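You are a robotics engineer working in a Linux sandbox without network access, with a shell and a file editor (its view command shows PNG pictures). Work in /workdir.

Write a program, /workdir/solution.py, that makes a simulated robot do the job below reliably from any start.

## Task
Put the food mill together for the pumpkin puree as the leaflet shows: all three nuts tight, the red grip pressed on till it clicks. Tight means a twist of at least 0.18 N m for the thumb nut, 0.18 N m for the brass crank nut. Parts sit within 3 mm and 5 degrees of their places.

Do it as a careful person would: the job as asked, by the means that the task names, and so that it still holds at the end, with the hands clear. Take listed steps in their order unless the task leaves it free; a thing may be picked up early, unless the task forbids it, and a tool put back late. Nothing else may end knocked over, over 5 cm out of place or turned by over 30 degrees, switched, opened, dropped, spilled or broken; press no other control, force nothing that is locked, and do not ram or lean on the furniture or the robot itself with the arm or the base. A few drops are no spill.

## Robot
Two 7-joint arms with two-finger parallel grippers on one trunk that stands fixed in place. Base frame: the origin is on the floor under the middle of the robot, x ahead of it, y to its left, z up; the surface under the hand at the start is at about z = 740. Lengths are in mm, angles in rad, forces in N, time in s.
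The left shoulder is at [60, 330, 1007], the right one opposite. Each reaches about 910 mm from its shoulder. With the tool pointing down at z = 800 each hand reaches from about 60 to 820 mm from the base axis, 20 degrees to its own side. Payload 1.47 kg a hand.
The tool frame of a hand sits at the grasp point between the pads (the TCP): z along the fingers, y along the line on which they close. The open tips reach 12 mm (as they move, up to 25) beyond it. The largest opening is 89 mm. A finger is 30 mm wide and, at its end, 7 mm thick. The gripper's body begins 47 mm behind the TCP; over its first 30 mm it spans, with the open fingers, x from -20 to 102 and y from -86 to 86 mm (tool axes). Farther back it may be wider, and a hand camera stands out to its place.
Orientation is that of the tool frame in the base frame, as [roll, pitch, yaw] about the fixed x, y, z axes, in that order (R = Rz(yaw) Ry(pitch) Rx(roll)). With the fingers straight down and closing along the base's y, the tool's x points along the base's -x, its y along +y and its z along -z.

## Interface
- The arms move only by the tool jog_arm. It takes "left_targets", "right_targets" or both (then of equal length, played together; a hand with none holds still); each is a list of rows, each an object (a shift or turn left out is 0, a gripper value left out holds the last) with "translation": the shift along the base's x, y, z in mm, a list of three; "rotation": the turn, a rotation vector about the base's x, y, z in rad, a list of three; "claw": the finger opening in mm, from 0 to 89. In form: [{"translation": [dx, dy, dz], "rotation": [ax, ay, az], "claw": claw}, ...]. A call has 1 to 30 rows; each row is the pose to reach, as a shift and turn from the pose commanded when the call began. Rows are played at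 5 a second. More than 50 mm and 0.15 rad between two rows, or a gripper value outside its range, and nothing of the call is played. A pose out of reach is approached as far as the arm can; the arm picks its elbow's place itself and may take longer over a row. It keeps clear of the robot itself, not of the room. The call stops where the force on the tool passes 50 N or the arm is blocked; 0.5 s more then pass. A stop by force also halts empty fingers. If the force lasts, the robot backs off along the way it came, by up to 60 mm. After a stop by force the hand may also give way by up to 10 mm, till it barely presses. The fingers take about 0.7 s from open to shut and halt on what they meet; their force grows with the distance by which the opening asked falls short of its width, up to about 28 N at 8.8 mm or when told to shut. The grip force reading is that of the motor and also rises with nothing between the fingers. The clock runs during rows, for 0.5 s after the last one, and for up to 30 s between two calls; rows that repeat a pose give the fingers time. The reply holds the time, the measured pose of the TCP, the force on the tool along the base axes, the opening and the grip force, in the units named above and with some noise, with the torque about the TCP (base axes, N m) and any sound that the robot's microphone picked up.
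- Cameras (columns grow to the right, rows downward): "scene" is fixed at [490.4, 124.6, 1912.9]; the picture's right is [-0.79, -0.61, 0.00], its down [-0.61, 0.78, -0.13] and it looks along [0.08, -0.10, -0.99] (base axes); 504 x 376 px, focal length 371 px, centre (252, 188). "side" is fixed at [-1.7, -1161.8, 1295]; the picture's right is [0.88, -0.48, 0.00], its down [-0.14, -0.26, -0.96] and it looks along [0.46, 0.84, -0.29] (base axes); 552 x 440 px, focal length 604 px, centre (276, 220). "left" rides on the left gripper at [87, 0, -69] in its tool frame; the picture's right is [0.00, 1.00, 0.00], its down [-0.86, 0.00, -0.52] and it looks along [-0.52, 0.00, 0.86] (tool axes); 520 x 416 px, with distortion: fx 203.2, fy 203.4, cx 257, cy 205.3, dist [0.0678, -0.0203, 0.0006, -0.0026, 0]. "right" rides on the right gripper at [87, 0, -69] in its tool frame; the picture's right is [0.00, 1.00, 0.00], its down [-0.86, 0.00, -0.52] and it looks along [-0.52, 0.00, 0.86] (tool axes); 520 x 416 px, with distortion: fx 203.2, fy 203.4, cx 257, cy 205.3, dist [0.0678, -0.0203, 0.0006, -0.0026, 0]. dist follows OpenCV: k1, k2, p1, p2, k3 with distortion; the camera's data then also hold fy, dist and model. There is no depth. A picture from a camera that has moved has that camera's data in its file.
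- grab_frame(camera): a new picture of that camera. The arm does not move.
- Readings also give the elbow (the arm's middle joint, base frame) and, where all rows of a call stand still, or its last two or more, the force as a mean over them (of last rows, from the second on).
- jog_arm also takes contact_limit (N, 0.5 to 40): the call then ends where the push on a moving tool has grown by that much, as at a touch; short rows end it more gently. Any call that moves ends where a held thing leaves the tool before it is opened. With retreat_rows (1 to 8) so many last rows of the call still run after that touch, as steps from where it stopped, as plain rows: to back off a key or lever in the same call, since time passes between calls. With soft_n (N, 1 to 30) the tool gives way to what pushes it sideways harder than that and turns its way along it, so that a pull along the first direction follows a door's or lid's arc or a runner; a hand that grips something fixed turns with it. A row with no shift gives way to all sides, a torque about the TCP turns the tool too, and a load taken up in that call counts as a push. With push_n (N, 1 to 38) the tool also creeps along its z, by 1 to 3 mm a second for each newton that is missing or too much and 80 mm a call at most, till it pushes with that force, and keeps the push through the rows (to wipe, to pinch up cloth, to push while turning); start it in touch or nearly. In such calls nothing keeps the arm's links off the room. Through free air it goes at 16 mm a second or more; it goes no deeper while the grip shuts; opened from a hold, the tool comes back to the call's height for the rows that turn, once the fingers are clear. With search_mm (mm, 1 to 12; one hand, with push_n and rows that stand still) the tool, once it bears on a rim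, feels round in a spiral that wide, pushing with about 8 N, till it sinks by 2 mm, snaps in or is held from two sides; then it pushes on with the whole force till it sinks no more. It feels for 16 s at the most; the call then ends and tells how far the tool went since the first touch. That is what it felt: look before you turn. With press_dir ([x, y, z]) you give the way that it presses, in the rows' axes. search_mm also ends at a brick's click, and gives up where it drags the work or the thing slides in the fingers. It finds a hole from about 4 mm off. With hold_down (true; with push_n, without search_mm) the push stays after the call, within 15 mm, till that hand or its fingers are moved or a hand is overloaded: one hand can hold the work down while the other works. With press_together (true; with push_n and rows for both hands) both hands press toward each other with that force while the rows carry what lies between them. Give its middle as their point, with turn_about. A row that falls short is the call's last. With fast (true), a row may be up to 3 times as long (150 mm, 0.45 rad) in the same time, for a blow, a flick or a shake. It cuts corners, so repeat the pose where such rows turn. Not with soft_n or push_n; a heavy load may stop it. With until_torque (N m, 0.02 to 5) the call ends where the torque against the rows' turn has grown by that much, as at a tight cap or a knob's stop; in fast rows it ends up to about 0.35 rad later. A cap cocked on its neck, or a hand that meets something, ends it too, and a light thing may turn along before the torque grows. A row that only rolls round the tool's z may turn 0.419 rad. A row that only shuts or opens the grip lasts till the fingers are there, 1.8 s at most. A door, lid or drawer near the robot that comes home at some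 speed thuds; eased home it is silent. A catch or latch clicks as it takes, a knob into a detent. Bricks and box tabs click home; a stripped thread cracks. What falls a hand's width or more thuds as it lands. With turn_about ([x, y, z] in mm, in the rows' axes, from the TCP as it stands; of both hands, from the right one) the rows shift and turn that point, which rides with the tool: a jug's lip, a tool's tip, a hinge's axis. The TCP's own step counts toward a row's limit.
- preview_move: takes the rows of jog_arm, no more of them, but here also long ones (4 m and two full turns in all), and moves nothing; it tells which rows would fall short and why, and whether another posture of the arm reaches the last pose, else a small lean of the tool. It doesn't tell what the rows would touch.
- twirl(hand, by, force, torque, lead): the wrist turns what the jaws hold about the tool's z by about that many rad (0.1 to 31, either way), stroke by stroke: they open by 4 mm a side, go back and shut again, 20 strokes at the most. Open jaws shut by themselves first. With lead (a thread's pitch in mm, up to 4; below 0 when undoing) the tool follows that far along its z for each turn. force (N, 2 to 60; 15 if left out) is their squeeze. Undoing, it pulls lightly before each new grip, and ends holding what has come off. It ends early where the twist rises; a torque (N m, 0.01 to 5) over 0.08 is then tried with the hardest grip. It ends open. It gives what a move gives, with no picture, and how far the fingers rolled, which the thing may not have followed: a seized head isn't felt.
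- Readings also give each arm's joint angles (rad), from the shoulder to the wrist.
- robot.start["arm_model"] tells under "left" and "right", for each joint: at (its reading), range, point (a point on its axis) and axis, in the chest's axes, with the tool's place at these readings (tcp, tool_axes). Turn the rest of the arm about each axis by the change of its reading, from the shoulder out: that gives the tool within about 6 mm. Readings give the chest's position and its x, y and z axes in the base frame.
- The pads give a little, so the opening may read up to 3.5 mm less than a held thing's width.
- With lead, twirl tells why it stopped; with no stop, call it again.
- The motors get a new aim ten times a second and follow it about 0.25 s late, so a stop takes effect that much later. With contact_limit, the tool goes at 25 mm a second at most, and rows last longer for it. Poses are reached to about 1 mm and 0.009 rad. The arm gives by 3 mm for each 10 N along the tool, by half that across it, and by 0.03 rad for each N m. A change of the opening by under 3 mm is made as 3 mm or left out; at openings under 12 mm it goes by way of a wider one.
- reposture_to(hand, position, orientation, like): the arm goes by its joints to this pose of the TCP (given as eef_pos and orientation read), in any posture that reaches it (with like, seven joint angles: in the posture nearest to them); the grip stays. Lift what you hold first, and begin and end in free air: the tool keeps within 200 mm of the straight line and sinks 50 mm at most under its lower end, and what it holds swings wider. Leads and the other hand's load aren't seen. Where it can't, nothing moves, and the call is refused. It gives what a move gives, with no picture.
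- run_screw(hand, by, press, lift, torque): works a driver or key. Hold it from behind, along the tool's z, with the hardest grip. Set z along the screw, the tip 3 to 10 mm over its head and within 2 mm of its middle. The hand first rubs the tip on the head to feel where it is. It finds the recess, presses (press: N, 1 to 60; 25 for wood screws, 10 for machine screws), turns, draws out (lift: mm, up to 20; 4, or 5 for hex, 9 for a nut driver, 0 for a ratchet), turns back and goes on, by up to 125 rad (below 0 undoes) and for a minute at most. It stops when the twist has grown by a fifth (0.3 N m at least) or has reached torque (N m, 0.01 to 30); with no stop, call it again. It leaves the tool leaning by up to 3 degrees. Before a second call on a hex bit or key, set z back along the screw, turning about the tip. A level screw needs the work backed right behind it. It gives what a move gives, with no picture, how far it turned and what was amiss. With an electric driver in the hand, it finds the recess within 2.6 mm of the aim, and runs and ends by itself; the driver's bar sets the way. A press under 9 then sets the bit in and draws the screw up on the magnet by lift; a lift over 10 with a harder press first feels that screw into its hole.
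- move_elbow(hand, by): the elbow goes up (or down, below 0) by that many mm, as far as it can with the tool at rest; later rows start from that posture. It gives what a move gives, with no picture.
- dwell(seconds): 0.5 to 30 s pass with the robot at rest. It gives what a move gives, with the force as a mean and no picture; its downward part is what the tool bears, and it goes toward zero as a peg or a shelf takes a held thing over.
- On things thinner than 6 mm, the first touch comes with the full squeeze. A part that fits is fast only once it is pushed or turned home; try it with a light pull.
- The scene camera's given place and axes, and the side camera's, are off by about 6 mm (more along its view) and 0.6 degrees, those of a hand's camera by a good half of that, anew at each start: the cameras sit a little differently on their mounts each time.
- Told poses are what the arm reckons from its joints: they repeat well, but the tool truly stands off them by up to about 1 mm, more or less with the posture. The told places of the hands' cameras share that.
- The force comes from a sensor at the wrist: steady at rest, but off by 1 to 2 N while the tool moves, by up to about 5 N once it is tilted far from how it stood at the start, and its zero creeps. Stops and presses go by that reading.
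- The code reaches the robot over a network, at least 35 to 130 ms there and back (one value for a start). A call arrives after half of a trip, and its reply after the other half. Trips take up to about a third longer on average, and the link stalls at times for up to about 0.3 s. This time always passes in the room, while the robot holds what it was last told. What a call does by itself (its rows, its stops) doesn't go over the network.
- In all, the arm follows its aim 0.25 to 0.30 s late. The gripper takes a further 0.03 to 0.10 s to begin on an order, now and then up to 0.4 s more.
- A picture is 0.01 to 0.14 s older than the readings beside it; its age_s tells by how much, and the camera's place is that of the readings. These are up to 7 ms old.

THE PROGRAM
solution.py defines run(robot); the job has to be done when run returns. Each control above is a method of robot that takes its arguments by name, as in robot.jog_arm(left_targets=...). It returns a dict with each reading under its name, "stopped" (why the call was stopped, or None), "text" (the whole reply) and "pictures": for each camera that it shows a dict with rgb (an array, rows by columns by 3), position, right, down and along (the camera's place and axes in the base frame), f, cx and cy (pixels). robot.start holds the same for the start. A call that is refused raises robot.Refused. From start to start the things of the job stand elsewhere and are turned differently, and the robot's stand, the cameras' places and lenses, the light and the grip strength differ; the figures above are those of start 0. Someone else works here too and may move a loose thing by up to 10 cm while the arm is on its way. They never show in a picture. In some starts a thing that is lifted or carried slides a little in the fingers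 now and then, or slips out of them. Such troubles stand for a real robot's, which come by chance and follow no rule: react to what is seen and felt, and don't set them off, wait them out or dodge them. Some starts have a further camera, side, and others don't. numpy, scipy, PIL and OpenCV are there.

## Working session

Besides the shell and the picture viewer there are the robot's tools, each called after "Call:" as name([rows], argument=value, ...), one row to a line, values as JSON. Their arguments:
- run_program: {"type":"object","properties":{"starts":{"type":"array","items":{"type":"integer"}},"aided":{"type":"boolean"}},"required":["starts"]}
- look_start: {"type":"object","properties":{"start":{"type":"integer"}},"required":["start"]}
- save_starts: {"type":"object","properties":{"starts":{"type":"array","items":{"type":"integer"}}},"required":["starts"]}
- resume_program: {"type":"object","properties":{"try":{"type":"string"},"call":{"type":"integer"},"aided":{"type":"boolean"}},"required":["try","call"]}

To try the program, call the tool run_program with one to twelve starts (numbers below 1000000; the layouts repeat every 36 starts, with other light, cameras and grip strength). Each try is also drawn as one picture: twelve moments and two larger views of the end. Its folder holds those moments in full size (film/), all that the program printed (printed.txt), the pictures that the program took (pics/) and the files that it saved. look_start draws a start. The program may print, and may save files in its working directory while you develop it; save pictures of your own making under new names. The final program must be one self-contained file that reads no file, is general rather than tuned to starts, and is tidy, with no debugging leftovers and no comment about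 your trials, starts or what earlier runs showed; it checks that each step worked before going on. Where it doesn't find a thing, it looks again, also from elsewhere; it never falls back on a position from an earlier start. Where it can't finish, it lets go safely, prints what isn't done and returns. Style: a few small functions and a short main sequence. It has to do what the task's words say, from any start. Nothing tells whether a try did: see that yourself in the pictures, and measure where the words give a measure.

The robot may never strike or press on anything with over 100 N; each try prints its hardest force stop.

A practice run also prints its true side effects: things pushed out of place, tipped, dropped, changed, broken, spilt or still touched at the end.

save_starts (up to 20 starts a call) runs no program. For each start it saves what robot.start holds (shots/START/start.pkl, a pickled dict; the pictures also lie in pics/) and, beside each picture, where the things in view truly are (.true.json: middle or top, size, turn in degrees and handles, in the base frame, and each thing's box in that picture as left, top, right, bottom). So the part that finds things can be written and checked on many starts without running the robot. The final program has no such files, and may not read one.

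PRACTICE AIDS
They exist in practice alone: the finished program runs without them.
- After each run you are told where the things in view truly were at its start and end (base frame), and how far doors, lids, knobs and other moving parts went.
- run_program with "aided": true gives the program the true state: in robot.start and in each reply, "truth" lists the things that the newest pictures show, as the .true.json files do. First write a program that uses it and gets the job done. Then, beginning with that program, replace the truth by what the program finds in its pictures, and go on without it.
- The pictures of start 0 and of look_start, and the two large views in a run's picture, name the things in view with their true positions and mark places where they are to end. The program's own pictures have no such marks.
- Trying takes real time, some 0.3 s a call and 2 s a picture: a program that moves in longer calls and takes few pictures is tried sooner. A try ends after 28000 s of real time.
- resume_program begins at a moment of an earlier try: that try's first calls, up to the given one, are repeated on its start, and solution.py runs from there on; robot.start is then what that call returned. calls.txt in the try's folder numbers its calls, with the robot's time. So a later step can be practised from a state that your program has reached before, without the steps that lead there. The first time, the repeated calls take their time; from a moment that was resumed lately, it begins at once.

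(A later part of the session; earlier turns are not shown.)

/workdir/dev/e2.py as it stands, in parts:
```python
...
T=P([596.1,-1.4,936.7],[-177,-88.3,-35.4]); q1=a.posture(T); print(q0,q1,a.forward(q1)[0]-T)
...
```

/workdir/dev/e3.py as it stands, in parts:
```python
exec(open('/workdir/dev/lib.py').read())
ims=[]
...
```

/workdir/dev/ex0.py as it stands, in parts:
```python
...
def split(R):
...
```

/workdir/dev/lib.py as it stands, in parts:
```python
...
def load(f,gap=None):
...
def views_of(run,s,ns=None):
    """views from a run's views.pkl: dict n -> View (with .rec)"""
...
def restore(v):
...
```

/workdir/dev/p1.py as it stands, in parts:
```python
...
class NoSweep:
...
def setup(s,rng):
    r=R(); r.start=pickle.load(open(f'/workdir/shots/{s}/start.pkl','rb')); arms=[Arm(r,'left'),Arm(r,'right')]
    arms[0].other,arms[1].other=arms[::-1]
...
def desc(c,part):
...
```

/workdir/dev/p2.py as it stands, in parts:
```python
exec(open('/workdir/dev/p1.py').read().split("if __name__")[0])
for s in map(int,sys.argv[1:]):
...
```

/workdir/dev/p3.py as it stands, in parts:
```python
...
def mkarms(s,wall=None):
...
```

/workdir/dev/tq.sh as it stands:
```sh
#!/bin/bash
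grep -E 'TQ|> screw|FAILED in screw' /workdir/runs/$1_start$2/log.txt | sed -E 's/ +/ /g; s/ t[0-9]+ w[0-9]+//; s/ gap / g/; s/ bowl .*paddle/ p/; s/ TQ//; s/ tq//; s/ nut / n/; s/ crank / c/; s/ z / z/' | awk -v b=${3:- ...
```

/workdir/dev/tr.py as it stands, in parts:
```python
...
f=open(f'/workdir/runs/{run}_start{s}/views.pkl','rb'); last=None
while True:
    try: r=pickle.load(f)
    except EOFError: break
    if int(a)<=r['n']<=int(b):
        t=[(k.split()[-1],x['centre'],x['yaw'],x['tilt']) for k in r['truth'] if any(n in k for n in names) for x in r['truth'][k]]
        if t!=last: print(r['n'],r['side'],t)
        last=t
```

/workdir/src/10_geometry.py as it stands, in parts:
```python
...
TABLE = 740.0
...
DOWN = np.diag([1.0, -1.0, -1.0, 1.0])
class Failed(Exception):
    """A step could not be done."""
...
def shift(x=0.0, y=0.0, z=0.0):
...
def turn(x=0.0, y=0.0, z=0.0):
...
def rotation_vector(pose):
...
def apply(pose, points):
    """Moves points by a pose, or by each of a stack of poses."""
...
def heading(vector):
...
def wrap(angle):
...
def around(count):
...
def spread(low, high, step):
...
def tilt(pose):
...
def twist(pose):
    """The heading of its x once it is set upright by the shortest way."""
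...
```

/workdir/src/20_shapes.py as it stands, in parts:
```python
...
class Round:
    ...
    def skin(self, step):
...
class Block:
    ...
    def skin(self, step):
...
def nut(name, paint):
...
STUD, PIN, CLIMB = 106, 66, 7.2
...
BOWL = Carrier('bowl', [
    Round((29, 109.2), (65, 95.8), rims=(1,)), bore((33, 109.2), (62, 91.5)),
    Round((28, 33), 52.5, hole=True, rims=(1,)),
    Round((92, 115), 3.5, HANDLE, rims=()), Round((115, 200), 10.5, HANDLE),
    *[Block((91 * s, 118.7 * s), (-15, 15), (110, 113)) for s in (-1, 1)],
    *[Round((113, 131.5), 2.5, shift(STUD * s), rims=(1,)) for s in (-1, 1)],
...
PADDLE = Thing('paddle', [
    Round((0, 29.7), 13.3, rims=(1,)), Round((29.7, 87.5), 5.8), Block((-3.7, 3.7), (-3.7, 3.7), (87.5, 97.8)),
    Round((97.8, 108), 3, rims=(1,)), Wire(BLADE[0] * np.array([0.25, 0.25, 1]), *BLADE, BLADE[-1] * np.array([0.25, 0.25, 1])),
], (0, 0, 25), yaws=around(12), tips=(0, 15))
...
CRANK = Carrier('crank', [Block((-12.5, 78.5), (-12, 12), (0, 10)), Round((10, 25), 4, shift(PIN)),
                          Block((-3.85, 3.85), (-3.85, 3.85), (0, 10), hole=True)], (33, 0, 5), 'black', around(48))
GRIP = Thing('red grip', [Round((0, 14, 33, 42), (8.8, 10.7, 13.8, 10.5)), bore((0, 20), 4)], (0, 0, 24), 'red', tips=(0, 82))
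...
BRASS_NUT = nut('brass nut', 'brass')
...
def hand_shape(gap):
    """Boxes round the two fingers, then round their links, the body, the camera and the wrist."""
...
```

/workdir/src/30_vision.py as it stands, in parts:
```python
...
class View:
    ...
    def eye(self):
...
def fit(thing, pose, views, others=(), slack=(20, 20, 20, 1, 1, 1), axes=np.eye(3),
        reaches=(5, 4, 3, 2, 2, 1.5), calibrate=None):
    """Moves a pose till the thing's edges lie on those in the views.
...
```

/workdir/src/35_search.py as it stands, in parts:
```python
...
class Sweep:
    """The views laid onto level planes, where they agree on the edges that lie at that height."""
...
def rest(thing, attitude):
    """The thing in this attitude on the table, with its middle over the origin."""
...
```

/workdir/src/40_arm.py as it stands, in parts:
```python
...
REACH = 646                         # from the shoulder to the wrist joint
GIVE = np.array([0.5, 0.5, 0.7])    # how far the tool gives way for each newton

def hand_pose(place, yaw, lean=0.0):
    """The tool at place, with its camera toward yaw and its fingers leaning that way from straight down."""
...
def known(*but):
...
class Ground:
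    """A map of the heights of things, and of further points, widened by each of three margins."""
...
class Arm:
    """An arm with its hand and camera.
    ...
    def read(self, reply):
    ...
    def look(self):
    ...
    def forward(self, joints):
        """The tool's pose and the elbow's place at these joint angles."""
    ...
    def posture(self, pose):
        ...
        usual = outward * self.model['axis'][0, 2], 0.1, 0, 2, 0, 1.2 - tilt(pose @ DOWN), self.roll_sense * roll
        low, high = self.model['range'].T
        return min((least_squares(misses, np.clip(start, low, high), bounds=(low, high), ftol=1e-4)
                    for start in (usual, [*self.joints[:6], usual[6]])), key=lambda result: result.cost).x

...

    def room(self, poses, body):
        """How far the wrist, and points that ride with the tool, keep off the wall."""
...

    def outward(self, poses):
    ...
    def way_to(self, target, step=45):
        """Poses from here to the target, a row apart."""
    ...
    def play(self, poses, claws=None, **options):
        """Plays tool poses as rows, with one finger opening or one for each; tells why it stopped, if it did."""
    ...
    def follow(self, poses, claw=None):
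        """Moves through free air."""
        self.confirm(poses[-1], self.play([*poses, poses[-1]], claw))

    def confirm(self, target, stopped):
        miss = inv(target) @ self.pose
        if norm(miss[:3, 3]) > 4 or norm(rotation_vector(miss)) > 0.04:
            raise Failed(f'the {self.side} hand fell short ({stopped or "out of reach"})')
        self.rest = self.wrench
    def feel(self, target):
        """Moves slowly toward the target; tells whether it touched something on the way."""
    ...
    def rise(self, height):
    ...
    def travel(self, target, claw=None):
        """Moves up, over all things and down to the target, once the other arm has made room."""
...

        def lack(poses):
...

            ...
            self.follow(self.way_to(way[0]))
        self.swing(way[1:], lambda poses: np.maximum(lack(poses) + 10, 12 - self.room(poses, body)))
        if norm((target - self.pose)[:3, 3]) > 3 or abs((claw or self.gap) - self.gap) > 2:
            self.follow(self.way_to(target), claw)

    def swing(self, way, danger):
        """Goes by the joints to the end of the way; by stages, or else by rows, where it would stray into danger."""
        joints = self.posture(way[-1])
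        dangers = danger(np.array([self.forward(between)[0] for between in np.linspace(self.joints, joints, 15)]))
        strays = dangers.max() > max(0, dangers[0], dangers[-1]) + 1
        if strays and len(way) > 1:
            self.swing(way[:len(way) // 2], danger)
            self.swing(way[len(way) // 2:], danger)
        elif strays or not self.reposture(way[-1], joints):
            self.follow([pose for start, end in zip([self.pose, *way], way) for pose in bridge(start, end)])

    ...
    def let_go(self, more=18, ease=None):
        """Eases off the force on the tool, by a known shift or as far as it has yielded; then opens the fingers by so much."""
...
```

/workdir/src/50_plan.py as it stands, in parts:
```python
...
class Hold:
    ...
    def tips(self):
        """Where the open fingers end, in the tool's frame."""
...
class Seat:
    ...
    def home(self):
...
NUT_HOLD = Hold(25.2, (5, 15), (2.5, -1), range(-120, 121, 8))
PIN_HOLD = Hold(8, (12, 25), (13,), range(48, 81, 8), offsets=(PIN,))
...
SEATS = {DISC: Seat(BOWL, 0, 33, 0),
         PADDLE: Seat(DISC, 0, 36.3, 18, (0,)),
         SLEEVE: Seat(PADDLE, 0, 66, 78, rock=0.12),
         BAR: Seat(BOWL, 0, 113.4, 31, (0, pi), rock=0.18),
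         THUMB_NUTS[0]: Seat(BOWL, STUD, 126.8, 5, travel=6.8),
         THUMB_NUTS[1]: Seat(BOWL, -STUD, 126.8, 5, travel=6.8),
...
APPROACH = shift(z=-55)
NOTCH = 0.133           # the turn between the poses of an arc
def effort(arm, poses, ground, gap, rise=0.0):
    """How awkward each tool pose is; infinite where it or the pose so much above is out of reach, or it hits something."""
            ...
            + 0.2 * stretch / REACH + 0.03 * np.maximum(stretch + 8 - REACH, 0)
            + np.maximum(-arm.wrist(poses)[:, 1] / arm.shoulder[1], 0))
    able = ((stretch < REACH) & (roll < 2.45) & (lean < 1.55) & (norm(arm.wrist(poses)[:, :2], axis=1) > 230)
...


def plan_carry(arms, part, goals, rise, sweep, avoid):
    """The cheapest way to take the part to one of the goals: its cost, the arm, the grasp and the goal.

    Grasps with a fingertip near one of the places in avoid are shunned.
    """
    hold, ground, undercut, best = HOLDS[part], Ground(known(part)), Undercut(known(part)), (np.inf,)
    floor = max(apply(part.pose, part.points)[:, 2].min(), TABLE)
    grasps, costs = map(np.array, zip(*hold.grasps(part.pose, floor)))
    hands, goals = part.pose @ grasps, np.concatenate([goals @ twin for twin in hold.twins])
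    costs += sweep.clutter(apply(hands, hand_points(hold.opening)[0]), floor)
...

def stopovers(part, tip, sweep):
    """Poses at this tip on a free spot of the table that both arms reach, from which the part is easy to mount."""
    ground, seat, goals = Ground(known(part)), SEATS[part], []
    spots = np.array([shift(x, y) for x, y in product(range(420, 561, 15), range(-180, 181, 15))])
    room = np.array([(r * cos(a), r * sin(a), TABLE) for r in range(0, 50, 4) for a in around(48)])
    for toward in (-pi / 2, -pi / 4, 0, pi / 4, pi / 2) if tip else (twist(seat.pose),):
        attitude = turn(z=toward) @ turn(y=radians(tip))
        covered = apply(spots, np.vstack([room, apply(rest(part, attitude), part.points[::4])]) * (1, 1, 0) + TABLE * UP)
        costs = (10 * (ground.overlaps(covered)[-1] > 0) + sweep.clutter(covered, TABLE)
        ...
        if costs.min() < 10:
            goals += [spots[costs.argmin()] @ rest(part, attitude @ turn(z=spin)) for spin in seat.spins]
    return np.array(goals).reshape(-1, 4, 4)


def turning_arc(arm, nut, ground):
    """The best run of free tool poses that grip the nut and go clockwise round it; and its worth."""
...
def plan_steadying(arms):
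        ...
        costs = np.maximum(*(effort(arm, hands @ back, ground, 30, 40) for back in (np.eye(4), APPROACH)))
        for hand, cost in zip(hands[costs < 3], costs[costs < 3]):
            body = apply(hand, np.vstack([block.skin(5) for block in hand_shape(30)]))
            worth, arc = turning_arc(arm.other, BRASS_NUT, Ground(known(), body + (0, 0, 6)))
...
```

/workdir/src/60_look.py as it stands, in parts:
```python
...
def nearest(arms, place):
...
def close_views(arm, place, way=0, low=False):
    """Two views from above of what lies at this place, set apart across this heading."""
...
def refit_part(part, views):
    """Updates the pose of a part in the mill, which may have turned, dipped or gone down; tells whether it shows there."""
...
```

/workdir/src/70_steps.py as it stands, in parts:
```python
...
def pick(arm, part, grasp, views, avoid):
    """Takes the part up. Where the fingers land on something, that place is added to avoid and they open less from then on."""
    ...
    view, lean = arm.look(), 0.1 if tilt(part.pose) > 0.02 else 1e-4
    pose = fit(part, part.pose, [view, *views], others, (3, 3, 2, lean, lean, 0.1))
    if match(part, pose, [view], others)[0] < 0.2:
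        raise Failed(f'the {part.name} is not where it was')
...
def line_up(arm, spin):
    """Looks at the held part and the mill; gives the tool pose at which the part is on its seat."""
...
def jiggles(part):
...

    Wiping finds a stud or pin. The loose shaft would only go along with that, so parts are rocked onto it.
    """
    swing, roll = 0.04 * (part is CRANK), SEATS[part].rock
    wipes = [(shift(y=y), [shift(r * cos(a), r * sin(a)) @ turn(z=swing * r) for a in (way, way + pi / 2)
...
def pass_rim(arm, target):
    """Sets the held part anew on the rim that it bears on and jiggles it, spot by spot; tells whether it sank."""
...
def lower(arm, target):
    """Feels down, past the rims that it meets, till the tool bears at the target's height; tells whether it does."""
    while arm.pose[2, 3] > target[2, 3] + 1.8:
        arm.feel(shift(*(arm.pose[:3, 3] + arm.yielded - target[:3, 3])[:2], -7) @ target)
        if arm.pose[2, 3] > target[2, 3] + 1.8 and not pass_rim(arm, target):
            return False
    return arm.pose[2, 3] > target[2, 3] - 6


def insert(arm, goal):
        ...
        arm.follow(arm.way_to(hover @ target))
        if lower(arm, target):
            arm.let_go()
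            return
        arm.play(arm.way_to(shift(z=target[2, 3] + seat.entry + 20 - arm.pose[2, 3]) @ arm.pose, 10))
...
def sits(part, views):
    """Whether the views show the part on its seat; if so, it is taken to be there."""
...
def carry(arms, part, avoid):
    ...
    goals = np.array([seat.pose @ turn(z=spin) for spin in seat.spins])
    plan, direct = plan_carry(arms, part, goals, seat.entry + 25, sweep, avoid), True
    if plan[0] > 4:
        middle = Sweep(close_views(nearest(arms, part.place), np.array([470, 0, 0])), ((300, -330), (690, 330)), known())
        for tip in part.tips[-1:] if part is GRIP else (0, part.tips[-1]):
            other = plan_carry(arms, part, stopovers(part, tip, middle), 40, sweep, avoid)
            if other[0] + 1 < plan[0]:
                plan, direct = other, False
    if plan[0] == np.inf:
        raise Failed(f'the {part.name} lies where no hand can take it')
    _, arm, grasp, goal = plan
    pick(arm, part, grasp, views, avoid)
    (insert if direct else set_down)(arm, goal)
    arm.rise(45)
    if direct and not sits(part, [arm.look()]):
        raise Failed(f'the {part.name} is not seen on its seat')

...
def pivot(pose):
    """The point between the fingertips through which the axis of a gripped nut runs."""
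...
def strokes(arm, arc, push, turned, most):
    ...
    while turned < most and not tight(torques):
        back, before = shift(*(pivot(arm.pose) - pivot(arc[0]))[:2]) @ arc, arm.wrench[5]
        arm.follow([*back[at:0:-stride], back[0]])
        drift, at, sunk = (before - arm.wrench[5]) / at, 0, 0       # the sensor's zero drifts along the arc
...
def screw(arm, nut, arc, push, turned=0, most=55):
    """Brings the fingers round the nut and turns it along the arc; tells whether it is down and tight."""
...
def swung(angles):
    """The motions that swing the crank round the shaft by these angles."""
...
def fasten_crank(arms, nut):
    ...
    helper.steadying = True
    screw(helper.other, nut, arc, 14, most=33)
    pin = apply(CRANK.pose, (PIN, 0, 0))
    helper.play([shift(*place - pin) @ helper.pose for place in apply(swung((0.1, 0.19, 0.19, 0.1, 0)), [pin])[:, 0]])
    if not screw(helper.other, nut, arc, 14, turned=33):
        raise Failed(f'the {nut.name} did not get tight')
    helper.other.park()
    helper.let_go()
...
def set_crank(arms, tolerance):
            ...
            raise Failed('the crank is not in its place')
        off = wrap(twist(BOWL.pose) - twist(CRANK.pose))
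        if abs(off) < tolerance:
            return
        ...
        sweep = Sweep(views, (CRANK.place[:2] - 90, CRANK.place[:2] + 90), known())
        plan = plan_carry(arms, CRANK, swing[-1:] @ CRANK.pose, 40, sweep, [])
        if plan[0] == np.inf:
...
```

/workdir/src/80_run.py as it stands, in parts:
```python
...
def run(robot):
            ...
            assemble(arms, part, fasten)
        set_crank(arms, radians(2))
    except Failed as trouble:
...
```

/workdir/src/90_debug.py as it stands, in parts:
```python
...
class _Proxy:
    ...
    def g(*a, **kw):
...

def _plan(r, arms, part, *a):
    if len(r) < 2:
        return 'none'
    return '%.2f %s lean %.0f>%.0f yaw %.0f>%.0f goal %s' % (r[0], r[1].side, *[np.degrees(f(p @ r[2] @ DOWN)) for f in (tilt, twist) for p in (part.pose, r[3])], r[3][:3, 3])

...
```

View /workdir/v/a.png

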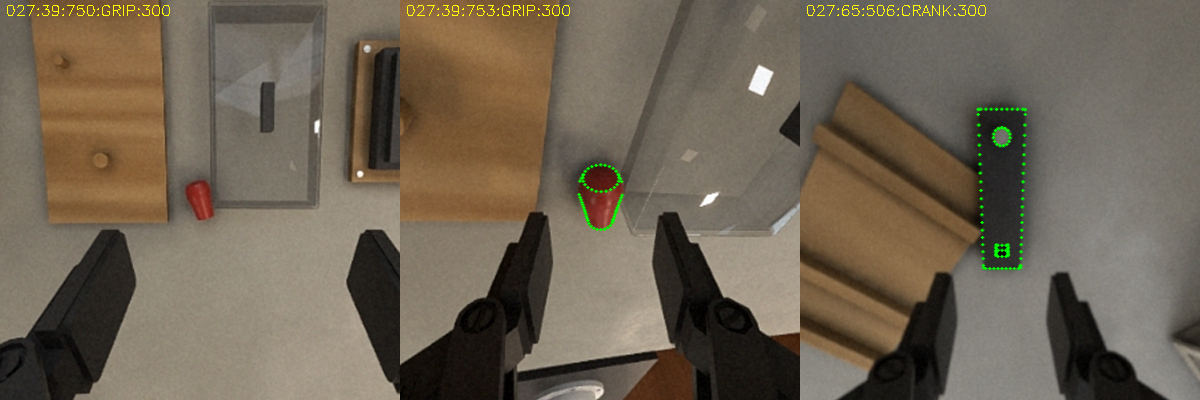

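```bash
cd /workdir; cp -r src src_old6; export OMP_NUM_THREADS=1; grep -h "plan_carry" runs/027_start40/log.txt runs/027_start6[05]/log.txt runs/027_start57/log.txt | sed -E 's/ t[0-9]+ w[0-9]+//; s/ +/ /g; s/= plan_carry//' | cut -c1-75 | paste - - | column -t -s $'\t'
python3 - <<'E'
import re
p='/workdir/src/40_arm.py'; s=open(p).read()
s=s.replace("""        low, high = self.model['range'].T
""","""        low, high = self.model['range'].T.copy()
        low[5] = -0.9       # bent further, the wrist brings the camera against the forearm
""")
s=s.replace("""        self.swing(way[1:], lambda poses: np.maximum(lack(poses) + 10, 12 - self.room(poses, body)))
""","""        self.swing(way[1:], lambda poses: (lack(poses) + 10, 12 - self.room(poses, body)))
""")
s=s.replace("""    def swing(self, way, danger):""","""    def swing(self, way, dangers):""")
s=s.replace("""        dangers = danger(np.array([self.forward(between)[0] for between in np.linspace(self.joints, joints, 15)]))
        strays = dangers.max() > max(0, dangers[0], dangers[-1]) + 1
        if strays and len(way) > 1:
            self.swing(way[:len(way) // 2], danger)
            self.swing(way[len(way) // 2:], danger)
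""","""        tools, elbows = map(np.array, zip(*map(self.forward, np.linspace(self.joints, joints, 15))))
        strays = norm(tools[-1] - way[-1]) > 5 or any(
            danger.max() > max(0, danger[0], danger[-1]) + 1 for danger in (*dangers(tools), elbows[:, 1] + 150 - self.wall))
        if strays and len(way) > 1:
            self.swing(way[:len(way) // 2], dangers)
            self.swing(way[len(way) // 2:], dangers)
""")
open(p,'w').write(s)
E
cat > dev/e1.py <<'E'
exec(open('/workdir/dev/lib.py').read())
def arms_of(s):
    st=pickle.load(open(f'/workdir/shots/{s}/start.pkl','rb')); rb=types.SimpleNamespace(start=st)
    arms=Arm(rb,'left'),Arm(rb,'right'); arms[0].other,arms[1].other=arms[1],arms[0]
    return arms,st
L=[]
def rep(self,t,q):
    E=[self.forward(b)[1][1] for b in np.linspace(self.joints,q,15)]
    L.append('R%d>%d>%d'%(E[0],max(E),E[-1])); self.joints=q; self.pose=t; return True
def fol(self,poses,claw=None):
    L.append('F%d'%len(poses)); self.pose=poses[-1]
Arm.reposture=rep; Arm.follow=fol
for s in [61,56,57]+list(range(36)):
    arms,st=arms_of(s); a=arms[0]; arms[1].pose=arms[1].home; L.clear()
    a.travel(hand_pose((400,300,1000),0,0.3+400/3000),89)
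    print(s,' '.join(L))
E
python3 dev/e1.py | paste - - | column -t -s $'\t'; python3 dev/e2.py
```

```text
[ 0.61  0.15 -0.    2.51  0.02 -0.37  0.71] [-0.64  2.06  1.6   2.26 -0.14 -0.9  -1.97] [[-0.04 -0.1  -0.07 18.45]
 [ 0.03  0.07 -0.1   8.64]
 [ 0.    0.    0.05 -8.25]
 [ 0.    0.    0.    0.  ]]
[520.  13. 916.] lean 49.0 elbow [ 138.  276. 1289.] wrist [ 325.  146. 1022.] ov -35.0 [521.  19. 885.]
[498.  -4. 836.] lean 43.0 elbow [ 185.  255. 1266.] wrist [322. 134. 966.] ov 40.0 [516.   4. 811.]
[464. -21. 766.] lean 38.0 elbow [ 233.  247. 1235.] wrist [311. 124. 915.] ov 7.0 [516.  -5. 843.]
[424. -43. 717.] lean 37.0 elbow [ 276.  253. 1196.] wrist [292. 114. 875.] ov -683.0 [434. -34. 684.]
[387. -72. 694.] lean 41.0 elbow [ 312.  270. 1153.] wrist [272.  99. 849.] ov -659.0 [398. -67. 660.]
[ 365. -105.  699.] lean 48.0 elbow [ 339.  296. 1106.] wrist [256.  82. 841.] ov -664.0 [ 378. -106.  665.]
[ 367. -134.  729.] lean 57.0 elbow [ 353.  327. 1058.] wrist [252.  64. 850.] ov -697.0 [ 383. -141.  698.]
[ 398. -149.  779.] lean 68.0 elbow [ 356.  361. 1009.] wrist [264.  51. 873.] ov -750.0 [ 418. -159.  751.]
[ 457. -136.  837.] lean 77.0 elbow [347. 393. 961.] wrist [293.  51. 906.] ov -793.0 [441. -20. 794.]
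[535. -85. 890.] lean 86.0 elbow [328. 421. 914.] wrist [337.  73. 943.] ov -4.0 [515.  -0. 854.]
[615.   7. 928.] lean 91.0 elbow [300. 442. 870.] wrist [387. 121. 974.] ov -30.0 [609. -10. 914.]bash: column: command not found
bash: column: command not found
```

```bash
cd /workdir; export OMP_NUM_THREADS=1; python3 - <<'E'
def edit(p,*pairs):
    p='/workdir/src/'+p; s=open(p).read()
    for a,b in pairs:
        assert s.count(a)==1,(p,a,s.count(a))
        s=s.replace(a,b)
    open(p,'w').write(s)
edit('40_arm.py',
("""        low, high = self.model['range'].T.copy()
        low[5] = -0.9       # bent further, the wrist brings the camera against the forearm
""","""        low, high = self.model['range'].T
"""),
("""        strays = norm(tools[-1] - way[-1]) > 5 or any(
""","""        strays = joints[5] < -FOLD or any(
"""),
("""GIVE = np.array([0.5, 0.5, 0.7]) ""","""FOLD = 1.0                          # with the wrist bent up further, the robot picks a posture of its own
GIVE = np.array([0.5, 0.5, 0.7]) """),
("""    def room(self, poses, body):""","""    def fold(self, poses):
        \"\"\"About how far the wrist is bent up with the tool at these poses and the elbow high.\"\"\"
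        lean, (x, y, z) = tilt(poses @ DOWN), (poses[:, :3, 3] - 247 * poses[:, :3, 2] - self.shoulder).T
        wrist = hypot(x, y) + 1j * z - 76 * np.exp(1j * lean)
        return lean - 1.35 - np.angle(wrist) + np.arccos(np.minimum(abs(wrist) / 702 + 49 / abs(wrist), 1))

    def room(self, poses, body):"""),
("""        \"\"\"Moves through free air.\"\"\"
        self.confirm(poses[-1], self.play([*poses, poses[-1]], claw))

    def confirm(self, target, stopped):
        miss = inv(target) @ self.pose
        if norm(miss[:3, 3]) > 4 or norm(rotation_vector(miss)) > 0.04:
""","""        \"\"\"Moves through free air; a second go makes up for a start at which the tool had given way.\"\"\"
        stopped = self.play([*poses, poses[-1]], claw)
        if not stopped and not self.is_at(poses[-1]):
            stopped = self.play([*self.way_to(poses[-1]), poses[-1]])
        self.confirm(poses[-1], stopped)

    def is_at(self, target):
        miss = inv(target) @ self.pose
        return norm(miss[:3, 3]) < 4 and norm(rotation_vector(miss)) < 0.04

    def confirm(self, target, stopped):
        if not self.is_at(target):
"""))
edit('50_plan.py',
("""            + np.maximum(-arm.wrist(poses)[:, 1] / arm.shoulder[1], 0))""","""            + np.maximum(-arm.wrist(poses)[:, 1] / arm.shoulder[1], 0) + 6 * np.maximum(arm.fold(poses) + 0.1 - FOLD, 0))"""),
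("""def plan_carry(arms, part, goals, rise, sweep, avoid):
    \"\"\"The cheapest way to take the part to one of the goals: its cost, the arm, the grasp and the goal.
""","""def plan_carry(arms, part, start, goals, rise, sweep, avoid=()):
    \"\"\"The cheapest way to take the part from start to one of the goals: its cost, the arm, the grasp and the goal.
"""),
("""    floor = max(apply(part.pose, part.points)[:, 2].min(), TABLE)
    grasps, costs = map(np.array, zip(*hold.grasps(part.pose, floor)))
    hands, goals = part.pose @ grasps,""","""    floor = max(apply(start, part.points)[:, 2].min(), TABLE)
    grasps, costs = map(np.array, zip(*hold.grasps(start, floor)))
    hands, goals = start @ grasps,"""),
("""def stopovers(part, tip, sweep):
    \"\"\"Poses at this tip on a free spot of the table that both arms reach, from which the part is easy to mount.\"\"\"
    ground, seat, goals = Ground(known(part)), SEATS[part], []
""","""def stopovers(part, sweep):
    \"\"\"For each way that the part can stand or lie, its poses on a free spot of the table that both arms reach.\"\"\"
    ground, seat = Ground(known(part)), SEATS[part]
    standing = [] if part is GRIP else [turn(z=twist(seat.pose))]
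    lying = [turn(z=toward) @ turn(y=radians(tip)) for tip in part.tips if tip > 80 for toward in around(8)]
"""),
("""    for toward in (-pi / 2, -pi / 4, 0, pi / 4, pi / 2) if tip else (twist(seat.pose),):
        attitude = turn(z=toward) @ turn(y=radians(tip))
""","""    for attitude in standing + lying:
"""),
("""            goals += [spots[costs.argmin()] @ rest(part, attitude @ turn(z=spin)) for spin in seat.spins]
    return np.array(goals).reshape(-1, 4, 4)
""","""            yield np.array([spots[costs.argmin()] @ rest(part, attitude @ turn(z=spin)) for spin in seat.spins])
"""))
edit('70_steps.py',
("""    pose = fit(part, part.pose, [view, *views], others, (3, 3, 2, lean, lean, 0.1))
""","""    own = [earlier for earlier in views if earlier.arm is arm]      # the two arms differ a little on where things are
    pose = fit(part, part.pose, [view, *own], others, (3, 3, 2 if own else 0.3, lean, lean, 0.1))
"""),
("""    plan, direct = plan_carry(arms, part, goals, seat.entry + 25, sweep, avoid), True
    if plan[0] > 4:
        middle = Sweep(close_views(nearest(arms, part.place), np.array([470, 0, 0])), ((300, -330), (690, 330)), known())
        for tip in part.tips[-1:] if part is GRIP else (0, part.tips[-1]):
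            other = plan_carry(arms, part, stopovers(part, tip, middle), 40, sweep, avoid)
            if other[0] + 1 < plan[0]:
                plan, direct = other, False
    if plan[0] == np.inf:
        raise Failed(f'the {part.name} lies where no hand can take it')
    _, arm, grasp, goal = plan
    pick(arm, part, grasp, views, avoid)
    (insert if direct else set_down)(arm, goal)
    arm.rise(45)
    if direct and not sits(part, [arm.look()]):
""","""    plan = plan_carry(arms, part, part.pose, goals, seat.entry + 25, sweep, avoid)
    cost, put = plan[0], insert
    if cost > 4:
        middle = Sweep(close_views(nearest(arms, part.place), np.array([470, 0, 0])), ((300, -330), (690, 330)), known())
        for stops in stopovers(part, middle):
            first = plan_carry(arms, part, part.pose, stops, 40, sweep, avoid)
            second = plan_carry(arms, part, stops[0], goals, seat.entry + 25, middle)
            if hypot(first[0], second[0]) < cost:
                plan, cost, put = first, hypot(first[0], second[0]), set_down
    if cost == np.inf:
        raise Failed(f'the {part.name} lies where no hand can take it')
    _, arm, grasp, goal = plan
    pick(arm, part, grasp, views, avoid)
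    put(arm, goal)
    arm.rise(45)
    if put is insert and not sits(part, [arm.look()]):
"""),
("plan_carry(arms, CRANK, swing[-1:] @ CRANK.pose, 40, sweep, [])","plan_carry(arms, CRANK, CRANK.pose, swing[-1:] @ CRANK.pose, 40, sweep)"),
)
edit('90_debug.py',("def _plan(r, arms, part, *a):","def _plan(r, arms, part, start, *a):"),("for p in (part.pose, r[3])]","for p in (start, r[3])]"))
E
python3 dev/e1.py | paste - - - ; cat dev/p1.py
```

```text
61 R417>417>307 R307>307>306 R306>306>305 F1	56 R339>339>308 R308>308>307 R307>307>306 R306>306>305 F1	57 R347>347>308 R308>308>307 R307>307>306 R306>306>305 F1
0 R376>376>307 R307>307>306 R306>306>305 F1	1 R388>389>306 R306>306>305 F1	2 R366>366>306 R306>306>305 F1
3 R368>368>306 R306>306>305 F1	4 R366>366>306 R306>306>305 F1	5 R473>473>305 F1
6 R396>397>306 R306>306>305 F1	7 R357>357>307 R307>307>306 R306>306>305 F1	8 R363>363>307 R307>307>306 R306>306>305 F1
9 R420>420>305 R305>305>305 F1	10 R407>407>307 R307>307>306 R306>306>305 F1	11 R344>344>309 R309>309>308 R308>308>306 R306>306>305 F1
12 R384>385>305 F1	13 R402>402>307 R307>307>306 R306>306>305 F1	14 R491>491>305 R305>305>305 F1
15 R366>367>306 R306>306>305 F1	16 R333>333>308 R308>308>307 R307>307>306 R306>306>305 F1	17 R376>376>305 R305>305>305 F1
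18 R348>348>307 R307>307>306 R306>306>305 F1	19 R370>370>306 R306>306>305 F1	20 R343>343>307 R307>307>307 R307>307>306 R306>306>305 F1
21 R371>371>306 R306>306>305 F1	22 R471>471>306 R306>306>305 F1	23 R375>375>306 R306>306>306 R306>306>305 F1
24 R371>371>306 R306>306>306 R306>306>305 F1	25 R366>366>307 R307>307>306 R306>306>305 F1	26 R355>355>306 R306>306>306 R306>306>305 F1
27 R367>367>306 R306>306>306 R306>306>305 F1	28 R379>379>306 R306>306>306 R306>306>305 F1	29 R335>335>308 R308>308>307 R307>307>306 R306>306>305 F1
30 R351>351>307 R307>307>306 R306>306>305 F1	31 R361>361>306 R306>306>306 R306>306>305 F1	32 R354>354>307 R307>307>306 R306>306>305 F1
33 R359>360>307 R307>307>306 R306>306>305 F1	34 R358>358>307 R307>307>306 R306>306>305 F1	35 R417>417>306 R306>306>305 F1
exec(open('/workdir/dev/lib.py').read())
exec(open('/workdir/dev/t6.py').read().split("def prep")[0].split('\n',1)[1])
class R: pass
class NoSweep:
    def clutter(s,p,f): return np.zeros(len(p))
def setup(s,rng):
    r=R(); r.start=pickle.load(open(f'/workdir/shots/{s}/start.pkl','rb')); arms=[Arm(r,'left'),Arm(r,'right')]
    arms[0].other,arms[1].other=arms[::-1]
    T=things(s); BOWL.pose=true_bowl(s); used=[]
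    for a in arms: a.wall=BOWL.pose[1,3]+600
    for t in PARTS:
        x=[x for x in T if x['name']==NM[t.name] and x not in used][0]; used.append(x)
        A=turn(z=radians(x['yaw'])) if x['tilt']<3 else turn(z=rng.uniform(0,7))@turn(y=radians(x['tilt']))@turn(z=rng.uniform(0,7))
        M=shift(*x['centre'])@A@shift(*-np.array(CEN.get(t.name,(0,0,7.5))))
        t.pose=shift(z=max(0,740-apply(M,t.points)[:,2].min()))@M
    y0=BOWL.pose[1,3]+25; LEAFLETS[0].pose=shift(BOWL.pose[0,3]+160 if s!=35 else 775,y0); LEAFLETS[1].pose=shift(BOWL.pose[0,3]+168 if s!=35 else 783,y0-625)
    return arms
def desc(c,part):
    if len(c)<2: return 'NONE'
    q,arm,g,goal=c
    return '%s%.1f(%d>%d)'%(arm.side[0].upper(),q,np.degrees(tilt(part.pose@g@DOWN)),np.degrees(tilt(goal@g@DOWN)))
if __name__=='__main__':
  for s in map(int,sys.argv[1:]):
    arms=setup(s,np.random.default_rng(s)); t0=time.time(); o=[]
    for t in (DISC,PADDLE,SLEEVE,BAR,*THUMB_NUTS,CRANK,BRASS_NUT,GRIP):
        se=SEATS[t]; goals=np.array([se.pose@turn(z=a) for a in se.spins]); d=t.name.split()[-1][:3]+' '
        for k in range(3):
            c=plan_carry(arms,t,goals,se.entry+25,NoSweep(),[]); d+=desc(c,t)
            if c[0]<3.5: break
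            for tip in (0,t.tips[-1]):
                G=stopovers(t,tip,NoSweep()); c=plan_carry(arms,t,G,40,NoSweep(),[]) if len(G) and (tip or t is not GRIP) else (np.inf,)
                if c[0]<4: break
            d+='/via%d '%tip+desc(c,t)+' '
            if len(c)<2: d+='!!!!!'; break
            t.pose=c[3]
        t.pose=se.pose
        if 'nut' in t.name:
            w,arc,a=max(((*turning_arc(a,t,Ground(known(t))),a) for a in arms),key=lambda x:x[0]); d+=' arc%s%d/%d'%(a.side[0],len(arc),np.degrees(tilt(arc[0]@DOWN))+.5)
            t.pose=se.home
        if t is BRASS_NUT:
            p=plan_steadying(arms); d+=' hold %s lean%d az%d arc%d/%d'%(p[0].side[0],np.degrees(tilt(CRANK.pose@p[1]@DOWN))+.5,np.degrees(heading((CRANK.pose@p[1])[:3,2])),len(p[2]),np.degrees(tilt(p[2][0]@DOWN))+.5) if p else ' NOHOLD'
        o.append(d)
    print(s,' | '.join(o),'%.0fs'%(time.time()-t0),flush=True)
```

```bash
cd /workdir; export OMP_NUM_THREADS=1; python3 - <<'E'
s=open('/workdir/dev/p1.py').read()
a=s.index("        for k in range(3):"); b=s.index("        t.pose=se.pose")
s=s[:a]+"""        for k in range(4):
            c=plan_carry(arms,t,t.pose,goals,se.entry+25,NoSweep()); d+=desc(c,t); cost=c[0]; best=None
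            if cost>4:
                for stops in stopovers(t,NoSweep()):
                    f=plan_carry(arms,t,t.pose,stops,40,NoSweep()); g=plan_carry(arms,t,stops[0],goals,se.entry+25,NoSweep())
                    if hypot(f[0],g[0])<cost: cost,best=hypot(f[0],g[0]),f
            if cost==np.inf: d+='!!!!!'
            if best is None:
                if len(c)>1: d+='f%.1f'%c[1].fold((c[3]@c[2])[None])[0] if c[1].fold((c[3]@c[2])[None])[0]>0.6 else ''
                break
            d+='/via%d,%d '%(np.degrees(tilt(best[3])),np.degrees(heading(best[3][:3,2])))+desc(best,t)+' '
            t.pose=best[3]
"""+s[b:]
s=s.replace("        o.append(d)","        if '/via' in d or 'hold' in d or 'HOLD' in d or cost>2.5 or t is GRIP: o.append(d)")
s=s.replace("        if 'nut' in t.name:\n            w,arc","        if 'nut' in t.name:\n            t.pose=se.home\n        if 0:\n            w,arc")
open('/workdir/dev/p1.py','w').write(s)
E
(python3 dev/p1.py $(seq 0 2 35) > /tmp/pa.txt 2>&1 &  python3 dev/p1.py $(seq 1 2 35) > /tmp/pb.txt 2>&1; wait); sort -n /tmp/pa.txt /tmp/pb.txt
```

```text
0 nut R0.6(7>7) hold r lean72 az74 arc23/0 | gri L3.9(11>72) 7s
1 sle R3.5(50>40) | nut R1.1(24>24) hold r lean72 az90 arc19/16 | gri L2.6(19>64) 6s
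2 sle NONE/via90,89 R1.1(12>17) R3.1(25>64)f0.9 | nut R1.1(24>23) hold r lean64 az90 arc14/0 | gri L2.2(17>72)f0.9 13s
3 nut R0.9(7>8) hold r lean72 az73 arc25/0 | gri L2.4(14>72)f0.9 6s
4 nut R2.9(18>72)f0.9 hold r lean64 az90 arc14/0 | gri L2.5(15>72)f0.9 6s
5 nut L0.9(7>7) hold r lean72 az74 arc24/0 | gri L2.4(12>72)f0.8 6s
6 nut R1.2(15>16) hold r lean80 az89 arc23/8 | gri L2.6(35>48) 7s
7 nut R0.9(7>8) hold r lean72 az89 arc21/16 | gri L3.1(15>80)f0.9 6s
8 nut R0.7(0>0) hold r lean72 az74 arc23/0 | gri L2.6(23>64) 7s
9 pad NONE/via0,0 R1.3(32>32) L0.3(0>0) | nut R0.8(7>7) hold r lean72 az74 arc24/0 | gri L3.4(12>80)f0.9 7s
10 nut R4.3(15>88)/via90,45 R1.1(20>14) L2.6(17>80)f0.9 hold r lean72 az90 arc19/16 | gri L2.6(13>72)f0.7 10s
11 nut R0.7(7>8) hold r lean72 az75 arc23/0 | gri L2.2(14>72)f0.8 7s
12 nut R0.8(7>7) hold r lean72 az74 arc24/0 | gri L2.3(14>72)f0.9 7s
13 nut R1.5(32>32) hold r lean64 az90 arc14/0 | gri L2.4(17>80)f0.9 6s
14 nut L0.7(8>7) hold r lean80 az74 arc23/8 | gri L3.1(5>88)f0.9 6s
15 nut R0.8(7>7) hold r lean64 az90 arc14/0 | gri R2.2(22>64)f0.8 7s
16 cra NONE/via0,0 L1.9(0>0) R1.3(0>0) | nut R1.3(24>24) hold r lean72 az93 arc19/16 | gri L2.4(13>72)f0.7 7s
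17 nut R0.8(7>8) hold r lean72 az75 arc23/0 | gri L2.5(10>80)f0.9 7s
18 nut R0.6(8>8) hold r lean72 az60 arc25/0 | gri L2.3(22>64)f0.7 8s
19 nut R0.8(15>15) hold r lean72 az60 arc25/0 | gri R2.5(21>72)f0.9 8s
20 bar NONE/via0,0 L1.6(0>0) R1.6(0>0) | cra NONE/via0,0 L1.7(0>0) R1.3(0>0) | nut R0.7(7>8) hold r lean72 az60 arc12/16 | gri L2.4(21>64) 9s
21 cra NONE/via0,0 L1.9(0>0) R1.3(0>0) | nut R1.0(24>24) hold r lean72 az90 arc19/16 | gri L2.2(22>64) 7s
22 nut R1.4(32>32) hold r lean72 az62 arc24/0 | gri L2.8(35>48) 7s
23 nut R1.0(16>16) hold r lean64 az90 arc14/0 | gri L2.3(16>72)f0.9 8s
24 cra NONE/via0,0 L2.6(7>8) R1.3(0>0) | nut R0.8(15>16) hold r lean72 az75 arc24/0 | gri L2.6(13>72)f0.8 9s
25 cra NONE/via0,0 L1.5(0>0) R1.3(0>0) | nut R0.6(7>7) hold r lean72 az90 arc19/16 | gri L2.2(18>72)f0.7 8s
26 nut R0.7(7>7) hold r lean72 az74 arc24/0 | gri L2.8(59>24) 7s
27 nut R0.7(7>7) hold r lean64 az90 arc14/0 | gri L4.3(20>80)/via82,-135 L1.1(20>14) L2.3(17>72)f0.9 14s
28 nut R0.9(7>8) hold r lean72 az73 arc23/0 | gri L2.6(5>80)f0.9 9s
29 nut R1.0(15>15) hold r lean80 az92 arc21/8 | gri L5.2(21>80)/via82,45 R1.5(29>29) L2.2(17>72)f0.8 10s
30 nut R2.6(22>72)f0.9 | nut R0.7(7>7) hold r lean72 az90 arc19/16 | gri L5.5(8>88)/via82,90 L1.6(8>16) R2.2(17>72)f0.9 10s
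31 nut R1.3(15>16) hold r lean72 az75 arc23/0 | gri L0.5(7>8) 8s
32 nut R1.0(11>15) hold r lean72 az74 arc23/0 | gri R2.8(19>64)f0.8 9s
33 nut R0.9(7>7) hold r lean64 az77 arc14/0 | gri L2.7(59>24) 7s
34 sle R3.0(26>64)f0.8 | nut R0.9(7>8) hold r lean72 az90 arc19/16 | gri L2.7(10>80)f0.8 6s
35 nut R1.0(16>15) hold l lean80 az-128 arc18/16 | gri L2.4(18>72)f0.9 10s
```

```bash
cd /workdir; export OMP_NUM_THREADS=1; cat > dev/e4.py <<'E'
exec(open('/workdir/dev/p3.py').read().split("if __name__")[0])
V=views_of('027',57,[522]); restore(V[522]); arms=mkarms(57,496)
hands = np.array([CRANK.pose @ grasp for grasp, _ in PIN_HOLD.grasps(CRANK.pose, TABLE)])
ground=Ground(known())
for arm in arms:
    costs = np.maximum(*(effort(arm, hands @ back, ground, 30, 40) for back in (np.eye(4), APPROACH)))
    for hand, cost in zip(hands[costs < 4.5], costs[costs < 4.5]):
        body = apply(hand, np.vstack([block.skin(5) for block in hand_shape(30)]))
        worth, arc = turning_arc(arm.other, BRASS_NUT, Ground(known(), body + (0, 0, 6)))
        if worth: print(arm.side,'lean %d az %d cost %.2f fold %.2f worth %.2f arc %d/%d'%(np.degrees(tilt(hand@DOWN)),np.degrees(heading(hand[:3,2])),cost,arm.fold(hand[None])[0],worth,len(arc),np.degrees(tilt(arc[0]@DOWN))+.5))
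a=arms[0]; base=shift(*SEATS[BRASS_NUT].home[:3,3])
for pitch in range(0,33,8):
    poses = np.array([base @ NUT_HOLD.grasp(3.5, pitch, a.outward(base) + x) for x in np.arange(2.39, -2.4, -NOTCH)])
    print(pitch, np.round(effort(a,poses,ground,NUT_HOLD.opening,35),1)[6:31])
E
python3 dev/e4.py
```

```text
left lean 72 az 0 cost 3.30 fold 0.53 worth 3.18 arc 6/0
right lean 60 az 58 cost 2.57 fold 0.65 worth 1.80 arc 7/32
right lean 60 az 73 cost 2.68 fold 0.55 worth 1.80 arc 7/32
right lean 60 az 87 cost 2.78 fold 0.43 worth 1.80 arc 7/32
right lean 60 az 101 cost 2.83 fold 0.28 worth 2.06 arc 5/8
right lean 60 az 115 cost 2.85 fold 0.08 worth 1.80 arc 7/32
right lean 67 az 43 cost 3.00 fold 0.95 worth 1.80 arc 7/32
right lean 68 az 58 cost 2.81 fold 0.87 worth 1.80 arc 7/32
right lean 68 az 72 cost 2.94 fold 0.75 worth 2.25 arc 6/8
right lean 68 az 87 cost 3.05 fold 0.60 worth 2.25 arc 6/8
right lean 68 az 101 cost 3.11 fold 0.41 worth 2.38 arc 8/16
right lean 68 az 116 cost 3.12 fold 0.14 worth 2.25 arc 6/8
right lean 72 az 0 cost 4.33 fold 1.16 worth 1.52 arc 5/32
right lean 76 az 58 cost 4.08 fold 1.07 worth 2.38 arc 8/16
right lean 76 az 72 cost 3.38 fold 0.93 worth 2.38 arc 8/16
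right lean 76 az 87 cost 3.33 fold 0.75 worth 2.38 arc 8/16
right lean 76 az 102 cost 3.40 fold 0.53 worth 2.38 arc 8/16
right lean 76 az 116 cost 3.41 fold 0.18 worth 2.38 arc 8/16
right lean 84 az 87 cost 3.66 fold 0.90 worth 2.38 arc 8/16
0 [inf inf inf inf inf inf inf inf inf inf inf inf inf inf inf inf inf inf inf inf inf inf inf inf inf]
8 [inf inf inf inf 0.9 0.8 0.8 0.8 0.7 0.7 1.7 0.7 0.7 0.7 1.7 1.7 1.7 0.7 0.7 0.7 0.8 inf inf inf inf]
16 [inf inf 1.2 1.  1.  0.9 0.9 0.8 0.8 0.8 1.7 0.7 0.7 0.7 0.7 1.7 1.7 1.7 0.7 0.7 0.7 0.7 0.9 inf inf]
24 [inf inf 1.2 1.2 1.1 1.1 1.  0.9 0.9 0.8 1.8 0.7 0.7 1.7 0.7 0.7 1.7 1.7 0.8 0.8 0.8 0.8 0.8 inf inf]
32 [inf inf 1.5 1.4 1.3 1.2 1.1 1.1 1.  1.9 1.9 0.8 0.8 0.8 0.8 1.8 0.9 0.9 0.9 0.9 1.  1.  1.  inf inf]
```

```bash
cd /workdir; export OMP_NUM_THREADS=1; cat > dev/edit.py <<'E'
def edit(p,*pairs):
    p='/workdir/src/'+p; s=open(p).read()
    for a,b in pairs:
        assert s.count(a)==1,(p,a,s.count(a))
        s=s.replace(a,b)
    open(p,'w').write(s)
E
python3 - <<'E'
exec(open('/workdir/dev/edit.py').read())
edit('50_plan.py',
("""        for hand, cost in zip(hands[costs < 3], costs[costs < 3]):
""","""        fair = costs < costs.min() + 1.5
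        for hand, cost in zip(hands[fair], costs[fair]):
"""),
("Ground(known(), body + (0, 0, 6))","Ground(known(BRASS_NUT), body + (0, 0, 6))"))
edit('70_steps.py',
("""    Wiping finds a stud or pin. The loose shaft would only go along with that, so parts are rocked onto it.
    \"\"\"
""","""    Wiping finds a stud or pin. The loose shaft would only go along with that, so parts are rocked onto it;
    so would the crank, unless the grip is wiped along it.
    \"\"\"
    if part is GRIP:
        spots = sorted(product((0, 4.5, -4.5), (0, 2.5, -2.5, 5, -5)), key=lambda spot: hypot(spot[0], 2 * spot[1]))
        return [(shift(*spot), [shift(3 * sin(a)) for a in spread(0, 2 * pi, 0.6)]) for spot in spots]
"""),
("""    while arm.pose[2, 3] > target[2, 3] + 1.8:
        arm.feel(shift(*(arm.pose[:3, 3] + arm.yielded - target[:3, 3])[:2], -7) @ target)
        if arm.pose[2, 3] > target[2, 3] + 1.8 and not pass_rim(arm, target):
            return False
    return arm.pose[2, 3] > target[2, 3] - 6
""","""    while True:
        arm.feel(shift(*(arm.pose[:3, 3] + arm.yielded - target[:3, 3])[:2], -8) @ target)
        above = arm.pose[2, 3] - target[2, 3]
        if above < 1.8 or not pass_rim(arm, target):
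            return -6.5 < above < 1.8
"""),
("""        if lower(arm, target):
            arm.let_go()
""","""        if lower(arm, target) and (part is not GRIP or norm((line_up(arm, spin) - arm.pose)[:2, 3]) < 8):
            arm.let_go()
"""),
("""        back, before = shift(*(pivot(arm.pose) - pivot(arc[0]))[:2]) @ arc, arm.wrench[5]
""","""        centring = min(last / 18, 1) * (pivot(arm.pose) - pivot(arc[0]))        # short strokes tell little of the middle
        back, before = shift(*centring[:2]) @ arc, arm.wrench[5]
"""),
("""    screw(helper.other, nut, arc, 14, most=33)
    pin = apply(CRANK.pose, (PIN, 0, 0))
    helper.play([shift(*place - pin) @ helper.pose for place in apply(swung((0.1, 0.19, 0.19, 0.1, 0)), [pin])[:, 0]])
    if not screw(helper.other, nut, arc, 14, turned=33):
        raise Failed(f'the {nut.name} did not get tight')
""","""    for turned, most in (0, 34), (34, 42), (42, 58):
        if screw(helper.other, nut, arc, 14, turned, most):
            break
        pin = apply(CRANK.pose, (PIN, 0, 0))
        helper.play([shift(*place - pin) @ helper.pose for place in apply(swung((0.1, 0.19, 0.19, 0.1, 0)), [pin])[:, 0]])
    else:
        raise Failed(f'the {nut.name} did not get tight')
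"""),
("""        off = wrap(twist(BOWL.pose) - twist(CRANK.pose))
""","""        play = wrap(twist(PADDLE.pose) - twist(CRANK.pose)) if BRASS_NUT.done and refit_part(PADDLE, views) else 0
        off = wrap(twist(BOWL.pose) - twist(CRANK.pose) - play / 2 * (abs(play) < 0.17))
"""),
("""    \"\"\"Turns the crank, and the paddle with it, till it lies along the bar.\"\"\"""","""    \"\"\"Turns the crank, and the paddle with it, till they lie along the bar.\"\"\""""))
edit('80_run.py',("set_crank(arms, radians(2))","set_crank(arms, radians(1.6))"))
E
sed -i 's/Ground(known(), body/Ground(known(BRASS_NUT), body/' dev/e4.py; python3 dev/e4.py | head -20; grep -h -E "= refit_part.* paddle" runs/027_start4[01]/log.txt runs/027_start6[05]/log.txt | tail -30 | sed -E 's/ +/ /g' | cut -c1-130 | tail -8
```

```text
left lean 72 az 0 cost 3.30 fold 0.53 worth 3.18 arc 6/0
right lean 52 az 59 cost 2.34 fold 0.42 worth 1.67 arc 6/32
right lean 52 az 73 cost 2.44 fold 0.35 worth 1.52 arc 5/32
right lean 52 az 87 cost 2.52 fold 0.25 worth 1.52 arc 5/32
right lean 52 az 115 cost 2.59 fold -0.02 worth 1.70 arc 5/24
right lean 59 az 44 cost 2.45 fold 0.71 worth 2.06 arc 6/16
right lean 60 az 58 cost 2.57 fold 0.65 worth 2.54 arc 14/32
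right lean 60 az 73 cost 2.68 fold 0.55 worth 2.63 arc 15/32
right lean 60 az 87 cost 2.78 fold 0.43 worth 2.80 arc 17/32
right lean 60 az 101 cost 2.83 fold 0.28 worth 2.91 arc 10/8
right lean 60 az 115 cost 2.85 fold 0.08 worth 2.80 arc 17/32
right lean 67 az 43 cost 3.00 fold 0.95 worth 2.66 arc 10/16
right lean 68 az 58 cost 2.81 fold 0.87 worth 3.04 arc 16/24
right lean 68 az 72 cost 2.94 fold 0.75 worth 3.32 arc 13/8
right lean 68 az 87 cost 3.05 fold 0.60 worth 3.40 arc 20/24
right lean 68 az 101 cost 3.11 fold 0.41 worth 3.48 arc 21/24
right lean 68 az 116 cost 3.12 fold 0.14 worth 3.31 arc 19/24
right lean 72 az 0 cost 4.33 fold 1.16 worth 1.52 arc 5/32
right lean 76 az 58 cost 4.08 fold 1.07 worth 3.85 arc 21/16
right lean 76 az 72 cost 3.38 fold 0.93 worth 3.85 arc 21/16
 122 t228 w451 = refit_part True m0.64/227 paddle [ 615.3 -120.9 829.5] y-87.7 t1.1 ERR [ 2.3 0.1 -0.5] (y-87 t0)
 496 t761 w1579 = refit_part True m0.43/285 paddle [ 613.2 -125. 830.1] y-92.0 t0.5 ERR [ 2.2 -1. 0.1] (y-92 t0)
 520 t797 w1630 = refit_part True m0.45/285 paddle [ 613.3 -125.2 830. ] y-92.1 t0.5 ERR [ 2.3 -1.2 0. ] (y-92 t0)
 571 t868 w1750 = refit_part True m0.42/286 paddle [ 613.4 -125. 830.2] y-91.5 t0.4 ERR [ 2.4 -1. 0.2] (y-92 t0)
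 587 t895 w1794 = refit_part True m0.48/26 paddle [ 612.8 -125.8 830.2] y-91.1 t0.4 ERR [ 1.8 -1.8 0.2] (y-92 t0)
 589 t898 w1801 = refit_part True m0.34/31 paddle [ 612.6 -126.3 830.1] y-91.1 t0.5 ERR [ 1.6 -2.3 0.1] (y-92 t0)
 621 t952 w1886 = refit_part True m0.59/173 paddle [ 613.6 -124.4 829.6] y-90.6 t1.2 ERR [ 2.6 -0.4 -0.4] (y-89 t0)
 625 t957 w1894 = refit_part True m0.61/172 paddle [ 613.9 -123.9 829.4] y-90.1 t1.3 ERR [ 2.9 0.1 -0.6] (y-89 t0)
```

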